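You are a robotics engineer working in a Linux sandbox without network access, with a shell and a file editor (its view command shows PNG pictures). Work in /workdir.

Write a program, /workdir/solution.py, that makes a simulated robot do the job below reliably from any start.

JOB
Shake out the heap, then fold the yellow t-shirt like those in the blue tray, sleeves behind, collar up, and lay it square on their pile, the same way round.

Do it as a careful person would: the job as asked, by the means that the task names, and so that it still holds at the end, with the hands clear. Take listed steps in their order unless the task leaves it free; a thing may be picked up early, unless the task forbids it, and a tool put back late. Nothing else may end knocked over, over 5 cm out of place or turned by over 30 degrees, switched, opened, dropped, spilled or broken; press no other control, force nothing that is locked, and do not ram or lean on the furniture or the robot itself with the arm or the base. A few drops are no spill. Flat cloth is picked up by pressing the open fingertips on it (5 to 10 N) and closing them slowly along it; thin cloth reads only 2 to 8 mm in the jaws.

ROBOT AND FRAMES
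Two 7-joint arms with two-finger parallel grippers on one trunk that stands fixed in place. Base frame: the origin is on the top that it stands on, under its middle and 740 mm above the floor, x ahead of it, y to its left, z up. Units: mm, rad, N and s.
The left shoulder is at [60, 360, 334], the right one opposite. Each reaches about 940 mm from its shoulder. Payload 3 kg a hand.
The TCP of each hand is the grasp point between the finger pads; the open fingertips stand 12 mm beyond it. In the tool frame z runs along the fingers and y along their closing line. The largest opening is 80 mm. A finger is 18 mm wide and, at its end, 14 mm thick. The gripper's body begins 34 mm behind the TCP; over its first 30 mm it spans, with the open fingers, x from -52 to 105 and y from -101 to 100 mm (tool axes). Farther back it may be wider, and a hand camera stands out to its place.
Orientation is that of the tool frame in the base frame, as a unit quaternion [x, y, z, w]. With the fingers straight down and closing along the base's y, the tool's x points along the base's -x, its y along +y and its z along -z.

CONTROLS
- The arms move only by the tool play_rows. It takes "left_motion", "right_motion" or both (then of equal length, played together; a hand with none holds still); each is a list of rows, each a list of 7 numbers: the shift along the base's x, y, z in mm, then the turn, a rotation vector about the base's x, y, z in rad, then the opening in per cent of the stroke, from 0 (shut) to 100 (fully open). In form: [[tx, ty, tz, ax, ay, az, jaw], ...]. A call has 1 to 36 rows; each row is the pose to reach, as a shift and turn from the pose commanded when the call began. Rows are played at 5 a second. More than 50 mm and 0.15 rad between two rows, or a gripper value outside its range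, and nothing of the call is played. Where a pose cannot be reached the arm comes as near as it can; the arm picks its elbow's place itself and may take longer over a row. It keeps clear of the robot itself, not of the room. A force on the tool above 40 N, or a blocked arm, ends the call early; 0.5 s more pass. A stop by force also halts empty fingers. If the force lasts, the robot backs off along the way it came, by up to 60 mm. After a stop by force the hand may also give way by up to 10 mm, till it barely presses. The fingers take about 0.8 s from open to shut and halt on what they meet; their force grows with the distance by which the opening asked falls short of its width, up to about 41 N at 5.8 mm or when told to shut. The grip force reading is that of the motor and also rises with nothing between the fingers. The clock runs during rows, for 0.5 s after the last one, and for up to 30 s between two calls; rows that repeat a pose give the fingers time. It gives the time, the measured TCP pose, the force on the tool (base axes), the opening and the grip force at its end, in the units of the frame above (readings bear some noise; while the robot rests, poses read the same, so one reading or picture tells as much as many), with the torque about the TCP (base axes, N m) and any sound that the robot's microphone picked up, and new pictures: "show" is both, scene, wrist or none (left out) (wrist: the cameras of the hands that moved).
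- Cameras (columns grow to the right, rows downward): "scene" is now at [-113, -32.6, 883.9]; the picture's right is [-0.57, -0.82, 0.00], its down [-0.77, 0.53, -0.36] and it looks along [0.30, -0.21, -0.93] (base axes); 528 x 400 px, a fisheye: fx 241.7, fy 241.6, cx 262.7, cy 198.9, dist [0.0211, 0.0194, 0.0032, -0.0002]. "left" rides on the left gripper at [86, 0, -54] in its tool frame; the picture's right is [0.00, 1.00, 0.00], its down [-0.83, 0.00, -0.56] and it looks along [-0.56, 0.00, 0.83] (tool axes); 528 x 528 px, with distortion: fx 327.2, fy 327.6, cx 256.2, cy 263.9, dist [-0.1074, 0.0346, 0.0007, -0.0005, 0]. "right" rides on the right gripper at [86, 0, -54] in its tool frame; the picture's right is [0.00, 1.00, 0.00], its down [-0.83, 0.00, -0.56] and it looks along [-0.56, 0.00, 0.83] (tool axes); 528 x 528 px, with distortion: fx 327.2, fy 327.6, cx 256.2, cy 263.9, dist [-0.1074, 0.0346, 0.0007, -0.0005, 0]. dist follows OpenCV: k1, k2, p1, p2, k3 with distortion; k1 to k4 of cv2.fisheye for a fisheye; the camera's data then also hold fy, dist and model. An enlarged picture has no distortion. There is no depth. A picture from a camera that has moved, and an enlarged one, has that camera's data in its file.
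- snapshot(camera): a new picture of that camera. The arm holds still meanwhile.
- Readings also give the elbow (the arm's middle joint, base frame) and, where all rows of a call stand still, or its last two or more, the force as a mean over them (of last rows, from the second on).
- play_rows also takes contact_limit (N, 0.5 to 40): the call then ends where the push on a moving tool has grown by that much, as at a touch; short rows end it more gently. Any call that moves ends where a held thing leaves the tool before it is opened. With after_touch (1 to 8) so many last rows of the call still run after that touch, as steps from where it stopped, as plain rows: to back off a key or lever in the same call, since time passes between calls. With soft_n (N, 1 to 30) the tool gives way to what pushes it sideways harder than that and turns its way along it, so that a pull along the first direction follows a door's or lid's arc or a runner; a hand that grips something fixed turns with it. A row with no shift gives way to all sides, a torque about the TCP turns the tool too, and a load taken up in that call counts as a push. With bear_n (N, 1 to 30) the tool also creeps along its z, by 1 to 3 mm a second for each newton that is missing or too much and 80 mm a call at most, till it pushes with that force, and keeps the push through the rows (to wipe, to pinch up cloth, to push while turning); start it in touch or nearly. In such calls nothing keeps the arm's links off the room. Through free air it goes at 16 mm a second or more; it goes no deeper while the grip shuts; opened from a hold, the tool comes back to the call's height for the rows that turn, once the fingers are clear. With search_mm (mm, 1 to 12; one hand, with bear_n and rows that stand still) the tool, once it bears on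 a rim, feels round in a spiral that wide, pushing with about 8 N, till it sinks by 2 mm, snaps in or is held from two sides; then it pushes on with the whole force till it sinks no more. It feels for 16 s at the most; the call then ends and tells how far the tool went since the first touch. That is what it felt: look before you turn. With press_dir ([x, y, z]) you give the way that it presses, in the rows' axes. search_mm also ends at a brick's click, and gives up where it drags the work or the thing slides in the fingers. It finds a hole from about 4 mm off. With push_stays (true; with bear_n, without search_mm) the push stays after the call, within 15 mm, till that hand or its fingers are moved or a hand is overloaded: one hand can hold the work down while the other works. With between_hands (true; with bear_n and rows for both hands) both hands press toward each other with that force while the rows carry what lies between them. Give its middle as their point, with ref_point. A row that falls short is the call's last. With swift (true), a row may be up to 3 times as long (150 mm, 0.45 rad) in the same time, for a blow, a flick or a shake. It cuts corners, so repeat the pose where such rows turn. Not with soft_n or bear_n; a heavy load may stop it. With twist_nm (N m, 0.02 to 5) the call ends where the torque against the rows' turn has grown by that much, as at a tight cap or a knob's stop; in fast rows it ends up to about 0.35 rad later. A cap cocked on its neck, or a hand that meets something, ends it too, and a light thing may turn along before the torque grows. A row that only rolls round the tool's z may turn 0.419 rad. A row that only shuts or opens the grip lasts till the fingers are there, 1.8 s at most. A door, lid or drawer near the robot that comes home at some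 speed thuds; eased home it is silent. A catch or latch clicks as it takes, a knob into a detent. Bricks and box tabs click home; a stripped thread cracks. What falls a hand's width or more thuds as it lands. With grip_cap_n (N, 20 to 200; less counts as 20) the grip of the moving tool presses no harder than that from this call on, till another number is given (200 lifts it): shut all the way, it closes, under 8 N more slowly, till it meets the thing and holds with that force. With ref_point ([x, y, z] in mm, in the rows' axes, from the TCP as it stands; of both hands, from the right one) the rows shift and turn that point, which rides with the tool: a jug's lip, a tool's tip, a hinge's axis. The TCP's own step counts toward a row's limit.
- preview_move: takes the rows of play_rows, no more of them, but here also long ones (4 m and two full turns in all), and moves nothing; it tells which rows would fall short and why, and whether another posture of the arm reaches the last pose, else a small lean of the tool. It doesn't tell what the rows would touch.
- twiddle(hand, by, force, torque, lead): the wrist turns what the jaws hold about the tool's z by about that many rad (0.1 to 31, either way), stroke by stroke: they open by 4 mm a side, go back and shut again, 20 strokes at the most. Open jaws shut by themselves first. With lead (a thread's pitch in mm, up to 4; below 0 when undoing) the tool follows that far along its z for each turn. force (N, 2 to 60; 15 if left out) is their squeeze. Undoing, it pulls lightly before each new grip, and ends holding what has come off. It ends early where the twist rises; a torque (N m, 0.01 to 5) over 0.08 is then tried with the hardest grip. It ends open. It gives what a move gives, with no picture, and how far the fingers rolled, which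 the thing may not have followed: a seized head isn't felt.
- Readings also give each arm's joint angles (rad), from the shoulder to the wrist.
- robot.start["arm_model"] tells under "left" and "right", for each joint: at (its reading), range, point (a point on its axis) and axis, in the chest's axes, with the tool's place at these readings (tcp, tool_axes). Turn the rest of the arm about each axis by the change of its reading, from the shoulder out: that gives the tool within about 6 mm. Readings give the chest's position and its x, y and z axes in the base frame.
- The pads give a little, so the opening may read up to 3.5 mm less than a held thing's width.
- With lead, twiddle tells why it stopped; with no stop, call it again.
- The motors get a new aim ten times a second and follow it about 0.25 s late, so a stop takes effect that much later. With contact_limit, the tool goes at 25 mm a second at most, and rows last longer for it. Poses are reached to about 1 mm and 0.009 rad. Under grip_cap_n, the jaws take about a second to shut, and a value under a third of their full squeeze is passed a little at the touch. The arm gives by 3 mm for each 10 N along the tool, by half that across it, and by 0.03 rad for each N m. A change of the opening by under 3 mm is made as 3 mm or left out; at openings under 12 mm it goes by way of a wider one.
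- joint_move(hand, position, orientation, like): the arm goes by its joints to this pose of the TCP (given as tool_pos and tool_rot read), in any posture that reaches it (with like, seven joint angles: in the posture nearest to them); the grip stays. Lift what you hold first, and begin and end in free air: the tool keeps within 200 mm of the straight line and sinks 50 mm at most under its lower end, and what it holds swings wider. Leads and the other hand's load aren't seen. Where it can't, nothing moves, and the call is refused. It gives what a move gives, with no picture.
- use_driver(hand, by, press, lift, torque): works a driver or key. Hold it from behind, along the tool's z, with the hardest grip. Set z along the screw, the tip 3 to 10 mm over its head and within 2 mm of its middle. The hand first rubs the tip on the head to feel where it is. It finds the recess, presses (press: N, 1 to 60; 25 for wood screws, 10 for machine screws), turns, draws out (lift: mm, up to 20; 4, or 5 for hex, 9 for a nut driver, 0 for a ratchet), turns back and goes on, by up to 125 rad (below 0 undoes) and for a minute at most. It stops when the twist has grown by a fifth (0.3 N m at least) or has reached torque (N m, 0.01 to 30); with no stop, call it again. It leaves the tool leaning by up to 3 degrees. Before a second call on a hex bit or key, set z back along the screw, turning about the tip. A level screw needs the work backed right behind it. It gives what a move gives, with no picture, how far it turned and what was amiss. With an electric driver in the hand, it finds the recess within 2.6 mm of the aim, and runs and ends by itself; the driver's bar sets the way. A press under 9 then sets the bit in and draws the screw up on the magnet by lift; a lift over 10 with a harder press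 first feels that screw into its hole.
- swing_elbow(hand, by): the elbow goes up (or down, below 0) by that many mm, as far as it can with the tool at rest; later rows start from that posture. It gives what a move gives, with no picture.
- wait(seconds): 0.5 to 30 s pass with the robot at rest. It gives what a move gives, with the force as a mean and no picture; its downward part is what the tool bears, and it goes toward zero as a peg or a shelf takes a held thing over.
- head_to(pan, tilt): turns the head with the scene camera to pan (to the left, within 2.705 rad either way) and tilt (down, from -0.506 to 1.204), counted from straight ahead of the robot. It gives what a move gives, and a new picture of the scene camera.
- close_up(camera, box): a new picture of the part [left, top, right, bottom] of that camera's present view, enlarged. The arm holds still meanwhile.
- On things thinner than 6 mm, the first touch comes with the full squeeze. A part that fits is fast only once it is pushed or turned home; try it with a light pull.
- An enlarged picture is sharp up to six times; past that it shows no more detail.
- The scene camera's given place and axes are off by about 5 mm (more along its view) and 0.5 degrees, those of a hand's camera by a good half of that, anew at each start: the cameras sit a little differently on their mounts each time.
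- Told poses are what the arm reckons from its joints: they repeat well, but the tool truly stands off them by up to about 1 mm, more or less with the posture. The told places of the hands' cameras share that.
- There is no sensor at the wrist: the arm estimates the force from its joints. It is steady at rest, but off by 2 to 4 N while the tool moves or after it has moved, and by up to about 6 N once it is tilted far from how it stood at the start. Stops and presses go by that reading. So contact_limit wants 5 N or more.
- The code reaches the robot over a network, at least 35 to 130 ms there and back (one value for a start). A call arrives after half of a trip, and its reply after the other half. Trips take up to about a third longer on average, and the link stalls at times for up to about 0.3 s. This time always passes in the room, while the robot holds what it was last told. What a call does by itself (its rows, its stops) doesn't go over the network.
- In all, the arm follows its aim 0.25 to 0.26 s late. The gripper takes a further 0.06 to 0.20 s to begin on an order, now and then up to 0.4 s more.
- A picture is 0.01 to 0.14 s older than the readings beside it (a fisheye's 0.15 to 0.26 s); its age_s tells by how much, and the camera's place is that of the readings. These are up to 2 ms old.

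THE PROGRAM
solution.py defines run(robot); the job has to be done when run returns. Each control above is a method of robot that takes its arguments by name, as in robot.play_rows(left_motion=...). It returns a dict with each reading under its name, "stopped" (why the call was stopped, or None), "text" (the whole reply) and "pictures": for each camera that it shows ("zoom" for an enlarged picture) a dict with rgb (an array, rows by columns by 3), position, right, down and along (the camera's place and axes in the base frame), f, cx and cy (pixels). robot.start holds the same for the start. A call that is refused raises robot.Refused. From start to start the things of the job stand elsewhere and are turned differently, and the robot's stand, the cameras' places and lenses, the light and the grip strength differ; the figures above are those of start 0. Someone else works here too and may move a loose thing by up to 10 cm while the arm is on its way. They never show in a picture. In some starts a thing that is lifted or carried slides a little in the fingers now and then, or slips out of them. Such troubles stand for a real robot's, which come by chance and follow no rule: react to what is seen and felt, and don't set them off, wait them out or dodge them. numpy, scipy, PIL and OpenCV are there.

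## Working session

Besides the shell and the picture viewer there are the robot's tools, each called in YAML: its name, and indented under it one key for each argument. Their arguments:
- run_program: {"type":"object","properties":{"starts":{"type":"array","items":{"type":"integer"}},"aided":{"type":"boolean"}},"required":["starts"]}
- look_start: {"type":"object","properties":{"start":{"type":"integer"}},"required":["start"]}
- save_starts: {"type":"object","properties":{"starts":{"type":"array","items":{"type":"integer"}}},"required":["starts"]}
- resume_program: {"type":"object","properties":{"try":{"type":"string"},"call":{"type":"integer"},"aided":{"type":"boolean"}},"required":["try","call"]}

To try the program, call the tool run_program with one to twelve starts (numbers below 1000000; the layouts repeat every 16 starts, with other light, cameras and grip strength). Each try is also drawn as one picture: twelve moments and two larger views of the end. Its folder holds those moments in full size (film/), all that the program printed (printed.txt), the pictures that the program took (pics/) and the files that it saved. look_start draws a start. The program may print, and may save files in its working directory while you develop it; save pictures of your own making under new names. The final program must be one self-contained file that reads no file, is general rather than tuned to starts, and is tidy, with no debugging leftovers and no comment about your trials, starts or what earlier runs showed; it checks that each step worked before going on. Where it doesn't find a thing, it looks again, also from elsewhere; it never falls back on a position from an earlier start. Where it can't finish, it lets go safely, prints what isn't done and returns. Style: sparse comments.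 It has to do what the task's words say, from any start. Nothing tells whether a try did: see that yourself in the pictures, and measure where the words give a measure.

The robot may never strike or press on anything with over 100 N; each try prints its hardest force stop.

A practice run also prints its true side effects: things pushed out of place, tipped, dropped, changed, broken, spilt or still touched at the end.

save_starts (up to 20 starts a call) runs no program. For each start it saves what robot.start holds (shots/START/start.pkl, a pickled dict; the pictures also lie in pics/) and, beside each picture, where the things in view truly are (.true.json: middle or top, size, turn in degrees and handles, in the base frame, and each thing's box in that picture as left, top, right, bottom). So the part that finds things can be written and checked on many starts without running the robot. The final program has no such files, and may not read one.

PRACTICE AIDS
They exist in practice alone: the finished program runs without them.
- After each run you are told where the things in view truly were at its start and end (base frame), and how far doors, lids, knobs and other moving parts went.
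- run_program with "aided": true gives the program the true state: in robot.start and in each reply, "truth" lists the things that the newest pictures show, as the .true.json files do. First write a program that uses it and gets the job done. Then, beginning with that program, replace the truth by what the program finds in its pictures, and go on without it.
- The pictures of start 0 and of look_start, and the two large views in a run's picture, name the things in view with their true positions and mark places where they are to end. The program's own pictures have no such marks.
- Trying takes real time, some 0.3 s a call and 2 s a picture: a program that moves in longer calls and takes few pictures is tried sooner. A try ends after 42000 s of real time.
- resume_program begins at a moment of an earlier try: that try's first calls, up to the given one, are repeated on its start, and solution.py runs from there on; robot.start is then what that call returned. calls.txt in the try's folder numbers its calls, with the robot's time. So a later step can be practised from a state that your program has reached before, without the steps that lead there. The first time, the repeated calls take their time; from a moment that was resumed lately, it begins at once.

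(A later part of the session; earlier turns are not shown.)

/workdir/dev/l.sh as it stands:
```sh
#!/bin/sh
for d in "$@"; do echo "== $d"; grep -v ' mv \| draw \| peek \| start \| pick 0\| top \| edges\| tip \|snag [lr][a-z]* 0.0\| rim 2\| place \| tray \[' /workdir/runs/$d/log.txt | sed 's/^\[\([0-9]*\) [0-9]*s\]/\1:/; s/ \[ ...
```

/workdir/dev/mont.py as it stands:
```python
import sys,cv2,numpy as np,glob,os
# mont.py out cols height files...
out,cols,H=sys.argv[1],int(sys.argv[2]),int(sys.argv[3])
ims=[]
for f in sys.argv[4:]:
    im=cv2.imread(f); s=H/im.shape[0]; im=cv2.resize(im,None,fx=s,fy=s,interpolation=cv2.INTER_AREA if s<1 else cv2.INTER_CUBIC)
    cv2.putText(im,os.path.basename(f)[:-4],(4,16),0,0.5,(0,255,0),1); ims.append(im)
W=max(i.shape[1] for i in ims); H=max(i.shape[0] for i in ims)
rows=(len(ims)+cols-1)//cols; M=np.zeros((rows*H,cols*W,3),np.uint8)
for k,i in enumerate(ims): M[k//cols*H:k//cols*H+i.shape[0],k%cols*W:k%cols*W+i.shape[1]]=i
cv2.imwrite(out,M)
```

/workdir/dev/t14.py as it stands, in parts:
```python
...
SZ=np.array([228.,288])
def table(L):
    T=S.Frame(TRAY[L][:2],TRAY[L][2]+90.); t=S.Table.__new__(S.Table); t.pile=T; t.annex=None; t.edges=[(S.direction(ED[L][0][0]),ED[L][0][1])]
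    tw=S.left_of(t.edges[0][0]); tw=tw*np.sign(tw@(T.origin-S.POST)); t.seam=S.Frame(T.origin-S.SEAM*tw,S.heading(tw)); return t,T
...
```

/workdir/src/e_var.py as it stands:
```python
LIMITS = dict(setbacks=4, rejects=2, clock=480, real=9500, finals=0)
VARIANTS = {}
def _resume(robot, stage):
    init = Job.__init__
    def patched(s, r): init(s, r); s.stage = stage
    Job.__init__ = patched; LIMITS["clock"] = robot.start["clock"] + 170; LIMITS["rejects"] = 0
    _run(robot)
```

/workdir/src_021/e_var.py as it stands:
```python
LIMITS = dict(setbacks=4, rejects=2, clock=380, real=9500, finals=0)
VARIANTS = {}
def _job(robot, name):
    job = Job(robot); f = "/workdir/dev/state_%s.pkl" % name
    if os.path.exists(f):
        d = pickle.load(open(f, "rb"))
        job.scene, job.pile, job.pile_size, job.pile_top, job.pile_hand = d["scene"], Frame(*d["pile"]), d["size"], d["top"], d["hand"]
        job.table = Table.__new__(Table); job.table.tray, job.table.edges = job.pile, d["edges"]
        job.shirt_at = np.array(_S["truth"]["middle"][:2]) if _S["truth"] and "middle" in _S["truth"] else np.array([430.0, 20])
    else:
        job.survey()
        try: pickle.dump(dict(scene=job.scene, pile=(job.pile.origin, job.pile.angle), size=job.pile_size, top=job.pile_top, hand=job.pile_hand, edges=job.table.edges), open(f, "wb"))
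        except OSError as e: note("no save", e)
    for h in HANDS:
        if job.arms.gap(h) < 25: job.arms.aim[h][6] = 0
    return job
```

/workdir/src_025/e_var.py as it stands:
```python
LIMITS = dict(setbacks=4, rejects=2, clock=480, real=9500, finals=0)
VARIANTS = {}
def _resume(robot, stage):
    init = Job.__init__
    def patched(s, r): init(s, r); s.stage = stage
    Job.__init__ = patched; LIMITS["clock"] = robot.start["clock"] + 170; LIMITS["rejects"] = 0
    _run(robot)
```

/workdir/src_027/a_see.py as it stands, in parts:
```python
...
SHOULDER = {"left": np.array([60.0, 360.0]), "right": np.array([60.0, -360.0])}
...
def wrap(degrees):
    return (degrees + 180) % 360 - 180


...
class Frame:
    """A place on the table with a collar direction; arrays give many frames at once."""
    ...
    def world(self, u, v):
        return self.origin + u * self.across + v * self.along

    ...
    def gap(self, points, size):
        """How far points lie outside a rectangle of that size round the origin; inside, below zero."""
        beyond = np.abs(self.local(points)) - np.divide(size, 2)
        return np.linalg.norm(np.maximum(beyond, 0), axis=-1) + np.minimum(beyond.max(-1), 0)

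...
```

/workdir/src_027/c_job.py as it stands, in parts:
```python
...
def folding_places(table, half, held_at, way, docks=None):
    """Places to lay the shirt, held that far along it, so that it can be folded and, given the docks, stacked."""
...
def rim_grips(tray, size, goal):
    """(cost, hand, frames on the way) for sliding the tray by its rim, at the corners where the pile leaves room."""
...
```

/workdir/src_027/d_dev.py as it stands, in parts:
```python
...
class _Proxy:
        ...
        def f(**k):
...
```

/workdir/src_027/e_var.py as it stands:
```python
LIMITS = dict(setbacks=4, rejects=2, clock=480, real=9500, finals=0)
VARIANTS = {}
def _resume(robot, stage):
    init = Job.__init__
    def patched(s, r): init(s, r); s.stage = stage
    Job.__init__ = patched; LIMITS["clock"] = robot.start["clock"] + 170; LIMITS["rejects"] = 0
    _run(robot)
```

View /workdir/view/m.png

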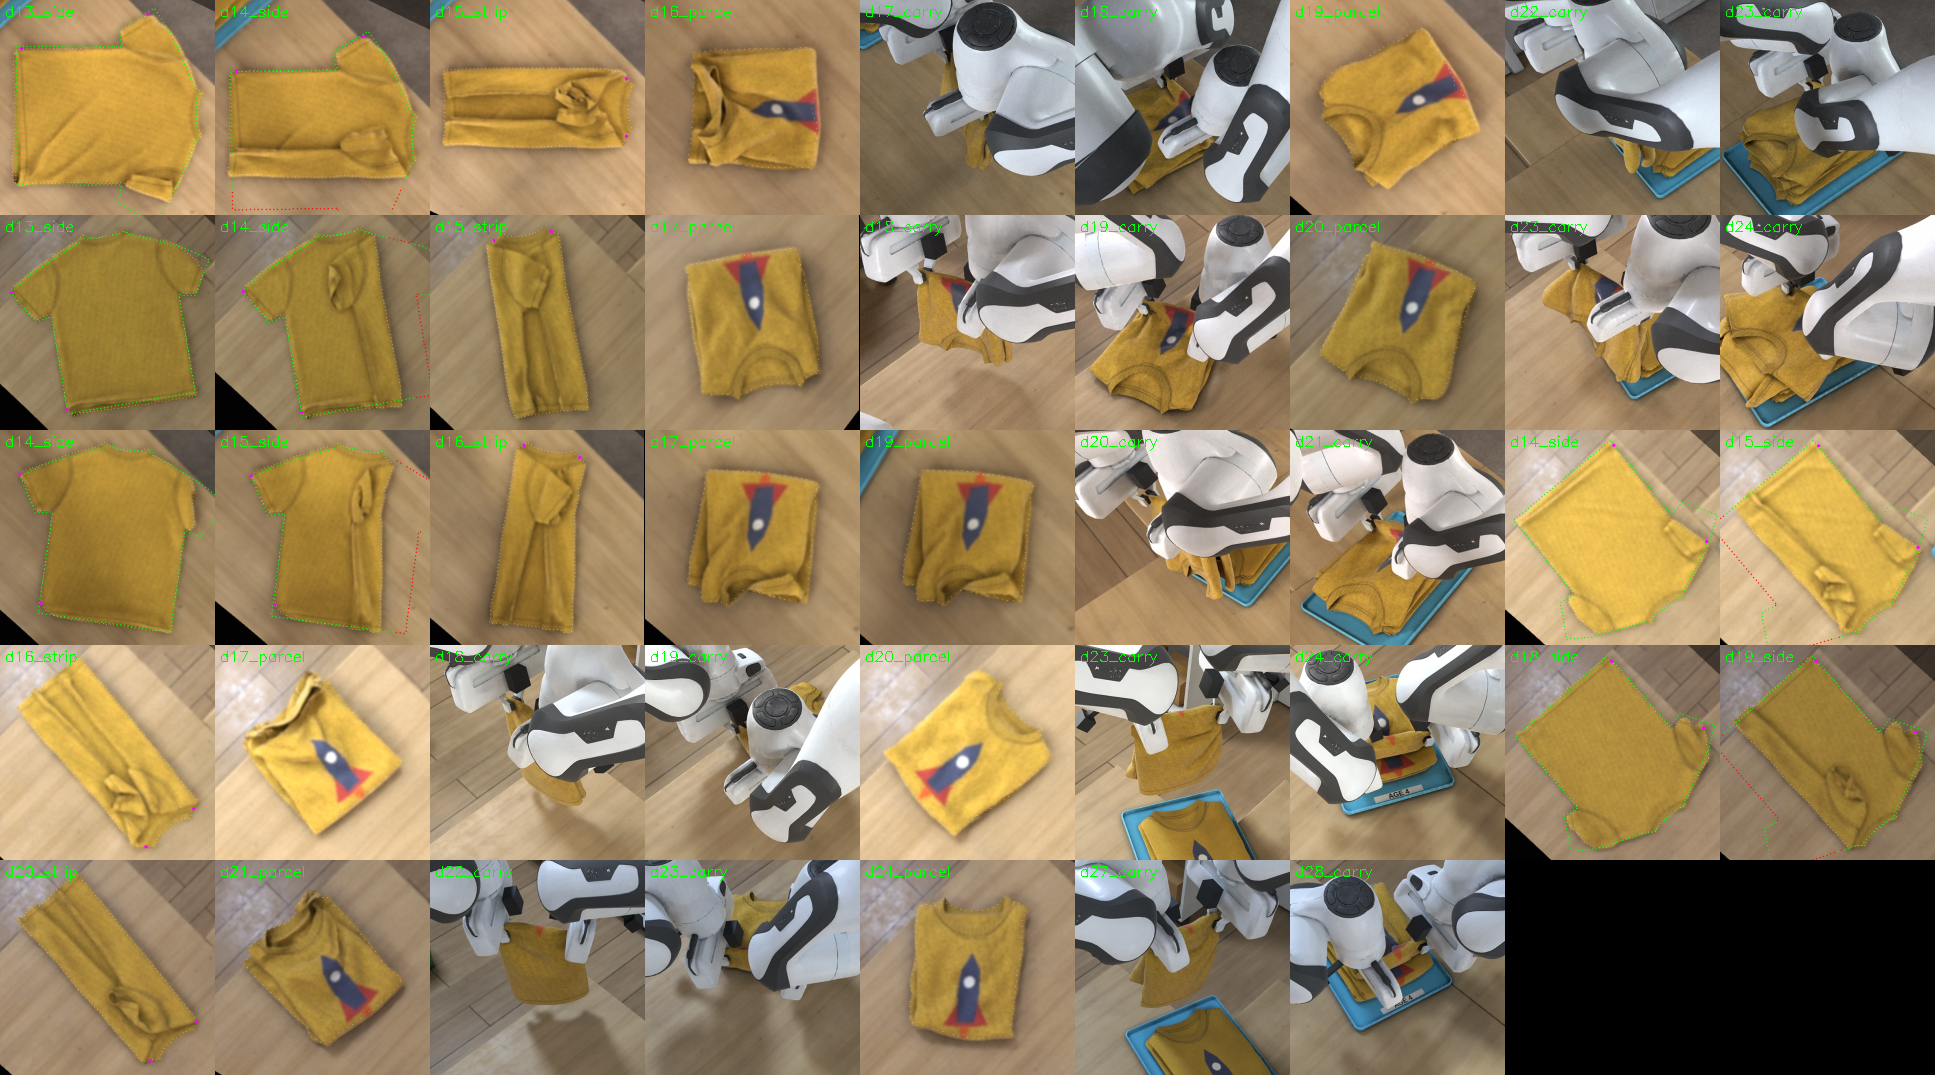

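```bash
cd /workdir && for s in 76 83 84 85 87 88 89 91; do echo "== $s"; awk '/\] strip /{f=1} f' runs/027_start$s/log.txt | grep "gaps\| parcel \[\|effort\|TEXT\|move [lp]\|REFUSED" | sed 's/^\[\([0-9]*\) [0-9]*s\]/\1:/; s/ at \[.*//; s/TEXT play_rows//; s/TEXT preview_move None/PV/' | cut -c1-150 | tr '\n' '|'; echo; done; grep "^\[16[4-9] \|^\[17[0-3] " runs/027_start91/log.txt | grep " mv " | sed 's/, /,/g; s/ e([^)]*)//g' | cut -c1-200
```

```text
== 76
123: effort 18400 slide 0|130: gaps [7.0, 3.9]|139: parcel [193. 231.] 0.83 [ 11. -21.]|143: move park [440. 140.] 14|146: gaps [7.3, 8.3]|160: parcel [185. 223.] 0.91 [ 11. -20.]|175: parcel [185. 223.] 0.91 [ 11. -21.]|178: move lay [ 444. -121.] 30|181: gaps [7.5, 8.3]|
== 83
151: effort 16524 slide 0|157: gaps [3.8, 4.7]|166: parcel [180. 218.] 0.87 [ -7. -15.]|170: move park [470. 140.] -14|173: gaps [8.3, 7.8]|187: parcel [180. 219.] 0.92 [ -7. -17.]|202: parcel [180. 220.] 0.91 [ -7. -17.]|206: move lay [ 439. -165.] 29|209: gaps [8.5, 8.0]|
== 84
136: effort 20574 slide 30|143: gaps [3.9, 3.6]|153: parcel [170. 208.] 0.93 [  8. -22.]|157: move park [470. 110.] -2|160: gaps [7.8, 7.8]|174: parcel [172. 228.] 0.87 [  6. -24.]|189: parcel [172. 228.] 0.87 [  5. -25.]|193:   PV left hand would fall short: row 10, 11, 12, 13, 14 (row 10: the arm would meet the other arm; short by 57.0 mm and 0.122 rad; no clear postu|200: move lay [ 445. -158.] 28|203: gaps [7.5, 7.2]|
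== 85
109: effort 3620 slide 120|115: gaps [5.9, 4.9]|121: parcel [192. 215.] 0.89 [ -5. -25.]|135: parcel [192. 214.] 0.89 [ -6. -26.]|139: move lay [553. 319.] 149|142: gaps [5.9, 6.6]|
== 87
124: effort 3524 slide 60|125:   PV left hand would fall short: row 5, 6, 7 (row 5: the arm would meet the other arm; short by 16.0 mm and 0.017 rad; another posture of the arm|126:   PV left hand would fall short: row 5, 6, 7 (row 5: the arm would meet the other arm; short by 16.0 mm and 0.017 rad; another posture of the arm|133: gaps [5.1, 3.1]|143: parcel [179. 209.] 0.91 [  1. -13.]|144:   PV left hand would fall short: row 12 (row 12: the arm would meet the other arm; short by 9.0 mm and 0.052 rad; another posture of the arm reac|145:   PV left hand would fall short: row 12, 16, 17, 18 (row 12: the arm would meet the other arm; short by 9.0 mm and 0.052 rad; another posture of |147:    None left hand out of reach, approached as far as the arm can: row 7 (row 7: the arm would meet the other arm; short by 11.0 mm and 0.035 rad)|148:    None left hand out of reach, approached as far as the arm can: row 1 (row 1: the arm would meet the other arm; short by 38.0 mm and 0.14 rad)|156: move park [500. -10.] 111|159: gaps [8.5, 7.1]|174: parcel [181. 215.] 0.89 [  4. -16.]|190: parcel [184. 219.] 0.9 [  2. -21.]|195: move lay [559. 320.] 150|198: gaps [8.2, 8.5]|
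== 88
108: effort 20453 slide 0|115: gaps [0.0, 3.4]|119: gaps [4.4, 3.4]|128: parcel [177. 207.] 0.89 [ 11. -20.]|132: move park [470. 170.] -47|135: gaps [6.5, 7.0]|148: parcel [186. 221.] 0.89 [  2. -18.]|163: parcel [185. 222.] 0.89 [  1. -19.]|167: move lay [ 475. -126.] 17|170: gaps [7.0, 7.3]|
== 89
106: effort 10360 slide 90|114: gaps [3.6, 2.3]|120: parcel [190. 204.] 0.93 [ -1. -37.]|124: move park [440.  20.] 120|127: gaps [6.7, 7.4]|140: parcel [203. 212.] 0.88 [ -7. -37.]|154: parcel [202. 212.] 0.89 [ -8. -37.]|157: move lay [621. 233.] 130|160: gaps [6.8, 7.1]|
== 91
107: effort 11488 slide 120|113: gaps [4.2, 3.8]|114:    stopped in row 15 (left hand): the arm was blocked (arm near the other arm); the commanded pose is now the measured one |128: parcel [194. 223.] 0.92 [ -5. -35.]|131: move park [470. 170.] 158|134: gaps [8.6, 6.7]|145: parcel [204. 224.] 0.88 [  0. -31.]|161: parcel [204. 222.] 0.88 [ -1. -30.]|164: move lay [ 441. -131.] 120|167: gaps [3.2, 1.3]|
[165 230s]   mv 5492 l [554,224,27] F[-1,0,2] g48.0 q[0.2,0.6,0.1,2.1,0.1,0.8,-1.8] r [518,61,26] F[-1,1,-1] g47.7 q[0.6,0.7,0.1,1.9,0.5,0.6,-0.9]
[166 232s]   mv 5635 l [544,231,19] F[7,3,6] g17.3 q[0.2,0.6,0.1,2.1,0.1,0.8,-1.8] r [508,66,20] F[2,-2,6] g17.6 q[0.6,0.7,0.1,1.9,0.5,0.6,-0.9]
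[167 233s]   mv 5708 l [540,230,22] F[3,2,1] g3.2 q[0.2,0.6,0.1,2.1,0.1,0.8,-1.8] r [505,67,24] F[-2,1,-1] g1.3 q[0.6,0.7,0.1,1.9,0.5,0.6,-0.9]
[168 235s]   mv 5816 l [488,252,197] F[0,0,-2] g3.2 q[0.0,-0.1,0.2,2.5,0.3,0.7,-2.0] r [454,92,198] F[0,0,-1] g1.3 q[1.0,0.3,-0.2,2.1,0.2,0.6,-0.4]
[169 238s]   mv 5941 l [431,45,271] F[0,1,-1] g3.2 q[0.3,-0.1,0.4,2.3,0.2,1.0,-2.1] r [313,-68,270] F[0,0,1] g1.3 q[1.0,-0.5,-0.1,2.8,-0.2,0.7,0.4]
[171 241s]   mv 6073 l [531,-119,88] F[-1,1,1] g3.2 q[0.5,0.7,0.3,1.7,-0.1,0.8,-1.8] r [414,-232,88] F[0,1,1] g1.3 q[0.9,0.1,-0.4,2.8,0.7,0.1,-0.7]
[173 244s]   mv 6183 l [544,-138,122] F[1,-1,0] g58.2 q[0.5,0.7,0.3,1.6,-0.1,0.9,-1.8] r [426,-250,123] F[0,0,0] g57.9 q[0.8,-0.1,-0.6,2.9,0.1,0.2,-0.3]
```

```bash
cd /workdir && python3 dev/mont.py view/m.png 4 400 runs/027_start91/d18_carry.png runs/027_start91/d19_carry.png runs/027_start91/d23_carry.png runs/027_start91/d24_carry.png runs/027_start91/d17_parcel.png runs/027_start91/d20_parcel.png runs/027_start89/d16_parcel.png runs/027_start89/d19_parcel.png
```

```text
(no output)
```

View /workdir/view/m.png

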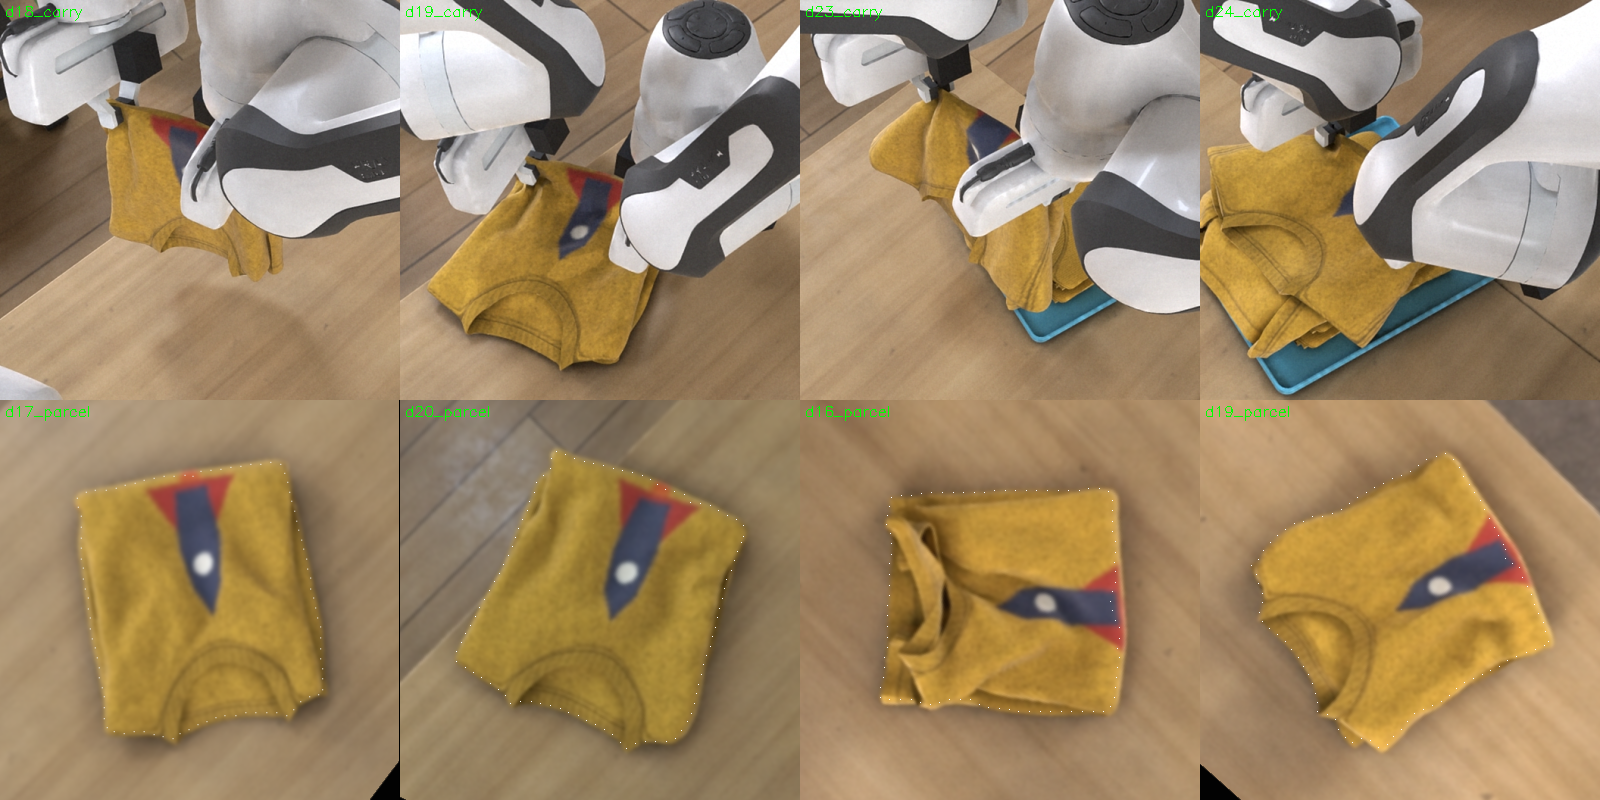

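```bash
cd /workdir && cat > dev/t16.py <<'EOF'
from t14 import *
from multiprocessing import Pool
def setup(L,turn,inset):
    t,T=table(L); t.annex=(SZ[1]/2+110,S.SEAM+SZ[0]/2+10)
    out,off=t.edges[0]; e=T.origin+(off-inset-T.origin@out)*out
    st=S.Frame(e-np.arange(0.,700,5)[:,None]*t.seam.along,np.full(140,T.angle+turn))
    clear=np.min([st.gap(f,SZ) for f in (S.POST,*S.SHOULDER.values())],0)>122
    G=st[np.cumprod(clear).sum()-1]; t.pile=G; return t,G
def job(a):
    t,G=setup(*a); r=[S.folding_places(t,135,-70,w)[0][0] for w in (1,-1)]
    grip=min(c for c,_,_ in S.rim_grips(G,SZ,G))
    return a,G.origin.round().tolist(),int(grip),[(int(c),f.world(0,70).round().tolist(),int(S.wrap(f.angle))) for c,f,_ in r]
if __name__=='__main__':
    for L in (15,0):
        R=Pool(2).map(job,[(L,tn,i) for tn in (-67,-45,-22,0,22,45,67,90) for i in (55,85)])
        for r in sorted(R,key=lambda r:r[3][0][0]+r[3][1][0])[:9]: print(r)
EOF
cd dev && python3 t16.py; grep -h " place \| pick " ../runs/027_start79/log.txt | cut -c1-100 | tr '\n' ' '
```

```text
((15, -22, 55), [286.0, -284.0], 0, [(35007, [535.0, 261.0], 60), (20312, [219.0, -35.0], -150)])
((15, 0, 55), [300.0, -270.0], 0, [(36986, [535.0, 261.0], 60), (23662, [239.0, -35.0], -150)])
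((15, 0, 85), [279.0, -249.0], 0, [(40137, [535.0, 261.0], 60), (28151, [219.0, -15.0], -150)])
((15, -45, 55), [304.0, -267.0], 0, [(39720, [452.0, 289.0], 80), (29149, [246.0, -65.0], -140)])
((15, -22, 85), [276.0, -252.0], 0, [(42577, [504.0, 286.0], 70), (26359, [239.0, -35.0], -150)])
((15, 67, 55), [311.0, -260.0], 0, [(42486, [452.0, 289.0], 80), (28529, [239.0, -35.0], -150)])
((15, 90, 55), [322.0, -249.0], 0, [(46047, [452.0, 289.0], 80), (31331, [286.0, 225.0], 140)])
((15, 45, 55), [333.0, -239.0], 0, [(47962, [452.0, 309.0], 80), (33892, [239.0, 195.0], 150)])
((15, 22, 55), [333.0, -239.0], 0, [(50835, [452.0, 309.0], 80), (32865, [286.0, 225.0], 140)])
((0, -45, 55), [297.0, -341.0], 0, [(11640, [641.0, 195.0], 30), (7456, [259.0, -75.0], -150)])
((0, 45, 55), [325.0, -313.0], 0, [(11820, [641.0, 195.0], 30), (7488, [306.0, 225.0], 140)])
((0, -22, 55), [307.0, -330.0], 0, [(13786, [440.0, -150.0], -90), (7478, [306.0, 205.0], 140)])
((0, -67, 55), [333.0, -306.0], 0, [(13874, [440.0, -150.0], -90), (7504, [306.0, 225.0], 140)])
((0, -22, 85), [294.0, -302.0], 0, [(14063, [492.0, -149.0], -80), (7478, [306.0, 205.0], 140)])
((0, 0, 55), [340.0, -299.0], 0, [(14687, [460.0, -150.0], -90), (7478, [306.0, 205.0], 140)])
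((0, 67, 55), [329.0, -309.0], 0, [(14952, [440.0, 290.0], 90), (7478, [306.0, 205.0], 140)])
((0, 0, 85), [319.0, -277.0], 0, [(14963, [460.0, -150.0], -90), (7485, [306.0, 225.0], 140)])
((0, -45, 85), [297.0, -298.0], 0, [(15917, [472.0, 289.0], 80), (7478, [306.0, 205.0], 140)])
[10 13s] place [(176942, 360, -200, -70), (204539, 400, -180, -30)] [10 13s] place [(145251, 180, -20, 150), (168180, 220, 20, 140)] [64 85s] place [(2401, 320, 160, 150), (5667, 300, 100, 150)] [65 85s] pick 0 of 10 [83 110s] place [(57379, 500, 200, 60), (63999, 440, 220, 80)] [84 110s] pick 0 of 10 [102 138s] place [(32347, 240, 80, 170), (38846, 200, 40, -170)] [103 138s] pick 0 of 10 [124 179s] place [(7800, 320, 200, 140), (12133, 580, 200, 50)] [125 179s] pick 0 of 10 [144 211s] place [(36031, 340, 160, 140), (41421, 300, 0, -150)] [145 211s] pick 0 of 10 [162 239s] place [(52513, 580, 180, 30), (53277, 600, -40, -40)] [163 239s] pick 0 of 10 [182 269s] place [(7160, 320, 200, 140), (11204, 580, 200, 50)] [183 269s] pick 0 of 10 [204 305s] place [(55115, 500, 200, 60), (60705, 440, 220, 80)] [205 305s] pick 0 of 10 [217 326s] pick 0 of 2 [276 419s] place [(559, 340, 140, 150), (6861, 300, 100, 160)] [277 419s] pick 0 of 10 [295 444s] place [(36111, 340, 160, 140), (43697, 280, 20, -150)] [296 444s] pick 0 of 10 [313 470s] place [(50522, 580, 200, 40), (53573, 600, -40, -40)] [314 470s] pick 0 of 10 
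```

```bash
cd /workdir; wc -l src/*.py; ls; cat dev/build.sh
```

```text
  407 src/a_see.py
  309 src/b_move.py
 1006 src/c_job.py
   90 src/d_dev.py
    7 src/e_var.py
    7 src/e_var_base.py
 1826 total
__pycache__
dev
pics
runs
shots
solution.py
src
src_018
src_019
src_021
src_025
src_025b
src_027
start0
view
#!/bin/sh
cd /workdir
if [ "$1" = final ]; then cat src/a_see.py src/b_move.py src/c_job.py | grep -v '#DEV$' > solution.py
else cat src/a_see.py src/b_move.py src/c_job.py src/d_dev.py src/e_var.py > solution.py; fi
python3 -m py_compile solution.py && wc -l solution.py
```

```bash
cd /workdir; cat src/b_move.py
```

```text
FAST, BRISK, EASY, SLOW = 115.0, 70.0, 45.0, 14.0  # mm a row
FINGERS_DOWN = Rotation.from_quat([0, 1, 0, 0])
TIP, FINGER = 12.0, 14.0
UPPER_ARM, FOREARM = 327.0, 393.0
# Balls (x, y, z, radius) that fill the hand and wrist, in the tool frame.
HAND_BALLS = np.array([(0, 0, -10, 28), (0, 68, -70, 38), (0, -68, -70, 38), (0, 0, -70, 42),
                       (80, 0, -70, 35), (0, 0, -150, 50), (0, 0, -220, 54)], float)


def at(place=None, turn=None, jaw=None, rows=1):
    """A waypoint: TCP place, (yaw, pitch, roll) from fingers down, opening in mm. What is left out stays."""
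    blank = [np.nan] * 3
    return vec(blank if place is None else place, blank if turn is None else turn, np.nan if jaw is None else jaw, rows)


def rotation(turn):
    return Rotation.from_euler("ZYX", turn, degrees=True) * FINGERS_DOWN


def drop_to_tips(turn, opening):
    """How far the lowest corner of the fingertips lies below the TCP."""
    corners = [(x, y * (opening / 2 + FINGER), TIP) for x in (-9, 9) for y in (-1, 1)]
    return -rotation(turn).apply(corners)[:, 2].min()


def tilted(turn, towards, degrees):
    """That turn, rolled so that the fingers point that much towards a side."""
    return vec(turn[:2], degrees * np.sign(left_of(direction(turn[0])) @ towards))


def balls(poses):
    return poses[:, None, :3] + np.einsum("nij,bj->nbi", rotation(poses[:, 3:6]).as_matrix(), HAND_BALLS[:, :3])


def radius(hand, place):
    return np.linalg.norm(place[..., :2] - SHOULDER[hand], axis=-1)


def azimuth(hand, place):
    return heading(place[..., :2] - SHOULDER[hand])


def easy_yaw(hand, place):
    """The yaw that leaves the last joint in the middle of its range."""
    return azimuth(hand, place) - 45 * SIDE[hand]


def wrist_strain(hand, place, lean):
    """How far the wrist is out of easy range or too straight, or the elbow behind its base, at an outward lean."""
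    a = np.radians(lean)
    out = radius(hand, place) - 207 * np.sin(a) - 88 * np.cos(a)
    up = place[..., 2] + 207 * np.cos(a) - 88 * np.sin(a) - 333
    span = np.hypot(out, up)
    bend = np.arccos(np.clip((UPPER_ARM**2 + span**2 - FOREARM**2) / (2 * UPPER_ARM * span), -1, 1))
    elbow_out, elbow_up = (UPPER_ARM * f(np.arctan2(up, out) + bend) for f in (np.cos, np.sin))
    wrist = np.degrees(np.arctan2(up - elbow_up, out - elbow_out)) + 78 - lean
    return (np.maximum(span - 680, 0) + np.maximum(250 - span, 0) + np.maximum(-40 - elbow_out, 0)
            + 0.5 * np.maximum(14 - wrist, 0))


def leaning(hand, place, yaw, level=False, apart=np.inf):
    """The turn with that yaw, leant no more than reach needs, and away from a hand that far ahead of it.

    Level keeps both fingertips at one height and the camera off the table.
    """
    leans = np.arange(-30.0, 46, 2)
    lean = np.radians(leans[np.argmin(wrist_strain(hand, place, leans) + 0.05 * np.abs(leans))])
    ahead, aside = np.sin(lean) * direction(azimuth(hand, place) - yaw)
    roll = np.degrees(np.arcsin(aside))
    pitch = min(-np.degrees(np.arctan2(ahead, np.cos(lean))), max((apart - 205) / 5, -14))
    return vec(yaw, max(pitch, -16), np.clip(roll, -5, 5)) if level else vec(yaw, pitch, roll)


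def hover(hand, place, z):
    """The point at that height over a place, or as near to it as the arm gets with ease."""
    outward = unit(place[:2] - SHOULDER[hand])
    return vec(place[:2] + outward * max(340 - radius(hand, place), 0), z)


def lack(value, least):
    return np.maximum(least - value, 0)**2


def reach_cost(hand, place, z=0.0):
    """Some hundreds where a place at about that height is awkward to reach, over ten thousand where it cannot be."""
    r = radius(hand, place)
    arm, post = unit(place - SHOULDER[hand]), POST - SHOULDER[hand]
    past_post = np.linalg.norm(post - np.clip(arm @ post, 0, r)[..., None] * arm, axis=-1)
    near = sum(weight * lack(r - 0.2 * z, least) for weight, least in ((0.03, 430), (0.3, 325), (3, 260)))
    return near + 2 * lack(past_post, 190) + lack(radius(OTHER[hand], place), 280) + 3 * lack(-r, -760)


def pair_cost(left, right, z=0.0):
    """Grows as two hands get out of easy reach or into the way of each other's arm."""
    apart = np.linalg.norm(left - right, axis=-1)
    lean = unit(left - right) * np.clip(0.6 * (205 - apart), 0, 40)[..., None]
    cost = reach_cost("left", left + lean, z) + reach_cost("right", right - lean, z)
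    for hand, own, other in (("left", left, right), ("right", right, left)):
        arm = unit(own - SHOULDER[hand])
        aside = -SIDE[hand] * np.sum((other - own) * left_of(arm), -1)
        needed = np.clip(0.55 * (radius(hand, own) + 0.5 * z - 0.9 * apart - 394), 20, 0.4 * apart + 60)
        cost = cost + 3 * lack(aside, needed) * (np.sum((other - own) * arm, -1) < 0)
    return cost


def back_to_back(places):
    """Yaws that point the cameras away from each other, the jaws closing across the line between the hands."""
    yaw = wrap(heading(places["left"][:2] - places["right"][:2]) - 90)
    return {"left": yaw - 90, "right": yaw + 90}


def joined(*parts):
    return {hand: [waypoint for part in parts for waypoint in part[hand]] for hand in parts[0]}


class Pinch:
    """At edge points, the inner finger rests on the cloth while the outer one, tilted down to the table, sweeps the edge in."""

    def __init__(self, table, edges, outward, yaws, width=36, over=3, tilt=4, thickness=4):
        self.again = lambda k: Pinch(table, edges, outward, yaws, width + 6 * k, over - 7 * k, tilt / (1 + k), thickness)
        self.approach, self.sweep, self.grips = {}, {}, {}
        self.apart = np.linalg.norm(edges["left"] - edges["right"]) if len(edges) == 2 else np.inf
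        across = outward * np.cos(np.radians(tilt))
        clear = max(thickness - (width + FINGER) * np.sin(np.radians(tilt)), 0) + 2
        for hand, edge in edges.items():
            turn = tilted(leaning(hand, vec(edge, TIP), yaws[hand], True, self.apart), -outward, tilt)
            tip = rotation(turn).apply([0, 0, TIP])[:2]
            grip = self.grips[hand] = edge + min(over, table.inside(edge) - FINGER) * outward - width * across
            start, end = (vec(grip + gap / 2 * across - tip, drop_to_tips(turn, gap) + clear) for gap in (width, 1.5 * thickness))
            self.approach[hand] = [at(hover(hand, start, 110), turn, width), at(start + 25 * UP), at(start, rows=2)]
            self.sweep[hand] = [at(rows=3), at(end, jaw=1.5 * thickness, rows=5)]

    def then(self, *paths):
        return joined(self.approach, self.sweep, *paths)


class ForceStop(Setback):
    """The robot ended a move early."""


class Arms:
    def __init__(self, robot):
        self.robot, self.state = robot, robot.start
        self.aim = {hand: vec(np.zeros(6), min(self.gap(hand), 80)) for hand in HANDS}
        for hand in HANDS:
            self.reset(hand)

    def reset(self, hand):
        """Aim at where the hand is, with the angles told in the way nearest to the last aim."""
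        yaw, pitch, roll = (self.turn(hand) * FINGERS_DOWN.inv()).as_euler("ZYX", degrees=True)
        last = self.aim[hand][3:6]
        change = min((wrap(turn - last) for turn in ((yaw, pitch, roll), (yaw + 180, 180 - pitch, roll + 180))), key=np.linalg.norm)
        self.aim[hand] = vec(self.place(hand), last + change, self.aim[hand][6])

    def place(self, hand):
        return np.array(self.state[hand + "_tool_pos"], float)

    def turn(self, hand):
        return Rotation.from_quat(self.state[hand + "_tool_rot"])

    def gap(self, hand):
        return self.state[hand + "_finger_gap"]

    def holds(self, hand):
        return self.aim[hand][6] == 0 and self.gap(hand) > 0.6

    def call(self, name, **arguments):
        try:
            reply = getattr(self.robot, name)(**arguments)
        except self.robot.Refused as refusal:
            raise Setback(f"{name} was refused: {refusal}") from refusal
        if "left_tool_pos" in reply:
            self.state = reply
        return reply

    def picture(self, camera):
        picture = self.call("snapshot", camera=camera)["pictures"][camera]
        return dict(picture, last_row=350) if camera in HANDS else picture

    def enlarged(self, scene, point, half):
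        """A close-up of the scene camera around a point."""
        middle = project(scene, point[None])[0]
        reach = np.clip(half * scene["f"] / np.linalg.norm(point - scene["position"]), 30, 190)
        rows, columns = scene["rgb"].shape[:2]
        middle = np.clip(middle, reach, [columns - reach, rows - reach])
        box = [int(b) for b in (*(middle - reach), *(middle + reach))]
        return self.call("close_up", camera="scene", box=box)["pictures"]["zoom"]

    def plan(self, paths, step):
        """One pose a row for each hand, the hands passing their waypoints together."""
        poses = {hand: self.aim[hand][None] for hand in paths}
        for k in range(max(map(len, paths.values()))):
            lines, rows = {}, 1
            for hand, path in paths.items():
                start, waypoint = poses[hand][-1], path[k] if k < len(path) else at()
                line = np.linspace(start, np.where(np.isnan(waypoint[:7]), start, waypoint[:7]), 121)
                r = radius(hand, line)
                least = np.minimum(min(r[0], r[-1]), np.interp(line[:, 2], (150, 400), (345, 440)))
                line[:, :2] += unit(line[:, :2] - SHOULDER[hand]) * np.maximum(least - r, 0)[:, None]
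                change = 120 * np.diff(line, axis=0)
                rows = max(rows, waypoint[7], np.linalg.norm(change[:, :3], axis=1).max() / step,
                           np.linalg.norm(change[0, 3:6]) / (6.8 * max(1, step / EASY)))
                lines[hand] = line
            picks = np.linspace(0, 120, int(np.ceil(rows - 1e-6)) + 1)[1:]
            for hand, line in lines.items():
                poses[hand] = np.vstack([poses[hand], np.array([np.interp(picks, range(121), c) for c in line.T]).T])
        return {hand: p[1:] for hand, p in poses.items()}

    def rows(self, poses):
        return {hand + "_motion": np.c_[p[:, :3] - self.place(hand),
                                        (rotation(p[:, 3:6]) * self.turn(hand).inv()).as_rotvec(),
                                        np.clip(p[:, 6] / 0.8, 0, 100)].tolist() for hand, p in poses.items()}

    def hand_gap(self, poses):
        left, right = (balls(poses.get(hand, self.aim[hand][None])) for hand in HANDS)
        sizes = HAND_BALLS[:, 3]
        return np.min(np.linalg.norm(left[:, :, None] - right[:, None], axis=-1) - sizes[:, None] - sizes)

    def can_reach(self, paths):
        poses = self.plan({hand: [vec(waypoint[:7], 1) for waypoint in path] for hand, path in paths.items()}, 140.0)
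        rows = {name: r[:36] for name, r in self.rows(poses).items()}
        try:
            return "every row is in reach" in self.call("preview_move", **rows)["text"]
        except Setback:
            return False

    def pick(self, choices):
        """The first of some (paths, ...) that the arms can follow, if any."""
        choice = next((choice for choice in choices if self.can_reach(choice[0])), None)
        note("pick", [c is choice for c in choices].index(True) if choice else "NONE", "of", len(choices))  #DEV
        return choice

    def jump(self, hand, pose):
        """Go to a pose by the joints, ending with the elbow up; tells whether the arm could."""
        base, wrist = SIDE[hand] * np.radians([-azimuth(hand, pose), pose[3] - azimuth(hand, pose)])
        try:
            reply = self.call("joint_move", hand=hand, position=pose[:3].tolist(), orientation=rotation(pose[3:6]).as_quat().tolist(),
                              like=[float(q) for q in (base, 0.1, 0, 2.2, 0, 0.9, wrist)])
        except Setback:
            return False
        self.aim[hand] = vec(pose[:6], self.aim[hand][6])
        if reply["stopped"]:
            self.reset(hand)
        return not reply["stopped"]

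    def untwist(self, drift=0.35):
        """Over many moves the upper arms drift round; turn them back."""
        for hand in HANDS:
            if abs(self.state[hand + "_joint angles"][2]) > drift and self.place(hand)[2] > 90:
                self.jump(hand, self.aim[hand])

    def travel(self, poses):
        """Take empty hands through free air; arms that get stuck on the way go on by their joints."""
        try:
            self.move({hand: [pose] for hand, pose in poses.items()})
        except Setback:
            stuck = [hand for hand in sorted(poses, key=lambda h: -self.place(h)[2]) if not self.jump(hand, poses[hand])]
            note("JUMPED", stuck)  #DEV
            if not all(self.jump(hand, poses[hand]) for hand in stuck):
                raise
        self.untwist()

    def move(self, paths, step=FAST, **options):
        poses = self.plan(paths, step)
        if self.hand_gap(poses) < min(5, self.hand_gap({}) - 1):
            return self.move_in_turn(paths, step)
        if step > EASY:
            options["swift"] = True
        shortfalls = 0
        while len(next(iter(poses.values()))):
            turned = np.max([np.abs(p[:, 3:6] - self.aim[hand][3:6]).sum(1) for hand, p in poses.items()], 0)
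            count = min(36, int(np.argmax(np.r_[turned, 999] > 170)))
            played = self.play({hand: p[:count] for hand, p in poses.items()}, options)
            poses = {hand: p[played:] for hand, p in poses.items()}
            if played < count:
                shortfalls += 1
                if shortfalls > 6:
                    raise Setback("the way was out of reach")
                poses = self.plan({hand: [vec(pose, 1) for pose in p] for hand, p in poses.items()}, step)

    def move_in_turn(self, paths, step):
        clear = [hand for hand in paths if self.hand_gap(self.plan({hand: paths[hand]}, step)) > 5]
        if len(paths) < 2 or not clear or any(map(self.holds, HANDS)):
            raise Setback("the hands would meet")
        for hand in (clear[0], OTHER[clear[0]]):
            self.move({hand: paths[hand]}, step)

    def play(self, poses, options):
        """Play rows and tell how many were played; one that falls a little short is the last."""
        reply = self.call("play_rows", **self.rows(poses), **options)
        poses = {hand: np.vstack([self.aim[hand], p]) for hand, p in poses.items()}
        miss = np.max([np.linalg.norm(p[:, :3] - self.place(hand), axis=1)
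                       + 100 * (rotation(p[:, 3:6]) * self.turn(hand).inv()).magnitude() for hand, p in poses.items()], 0)
        last = len(miss) - 1
        if reply["stopped"]:
            last -= np.argmin(miss[::-1])
        elif short := re.search(r"out of reach.*?row (\d+)", reply["text"]):
            last = min(int(short[1]), last)
        for hand, p in poses.items():
            self.aim[hand] = vec(self.place(hand), p[last, 3:]) if reply["stopped"] or miss[last] > 15 else p[last]
            if (rotation(p[last, 3:6]) * self.turn(hand).inv()).magnitude() > 0.04 and abs(abs(p[last, 4]) - 90) > 15:
                self.reset(hand)
        if reply["stopped"]:
            raise ForceStop(reply["stopped"])
        if miss[last] > (22 if last == len(miss) - 1 else 32):
            raise Setback("a pose was out of reach")
        return last
```

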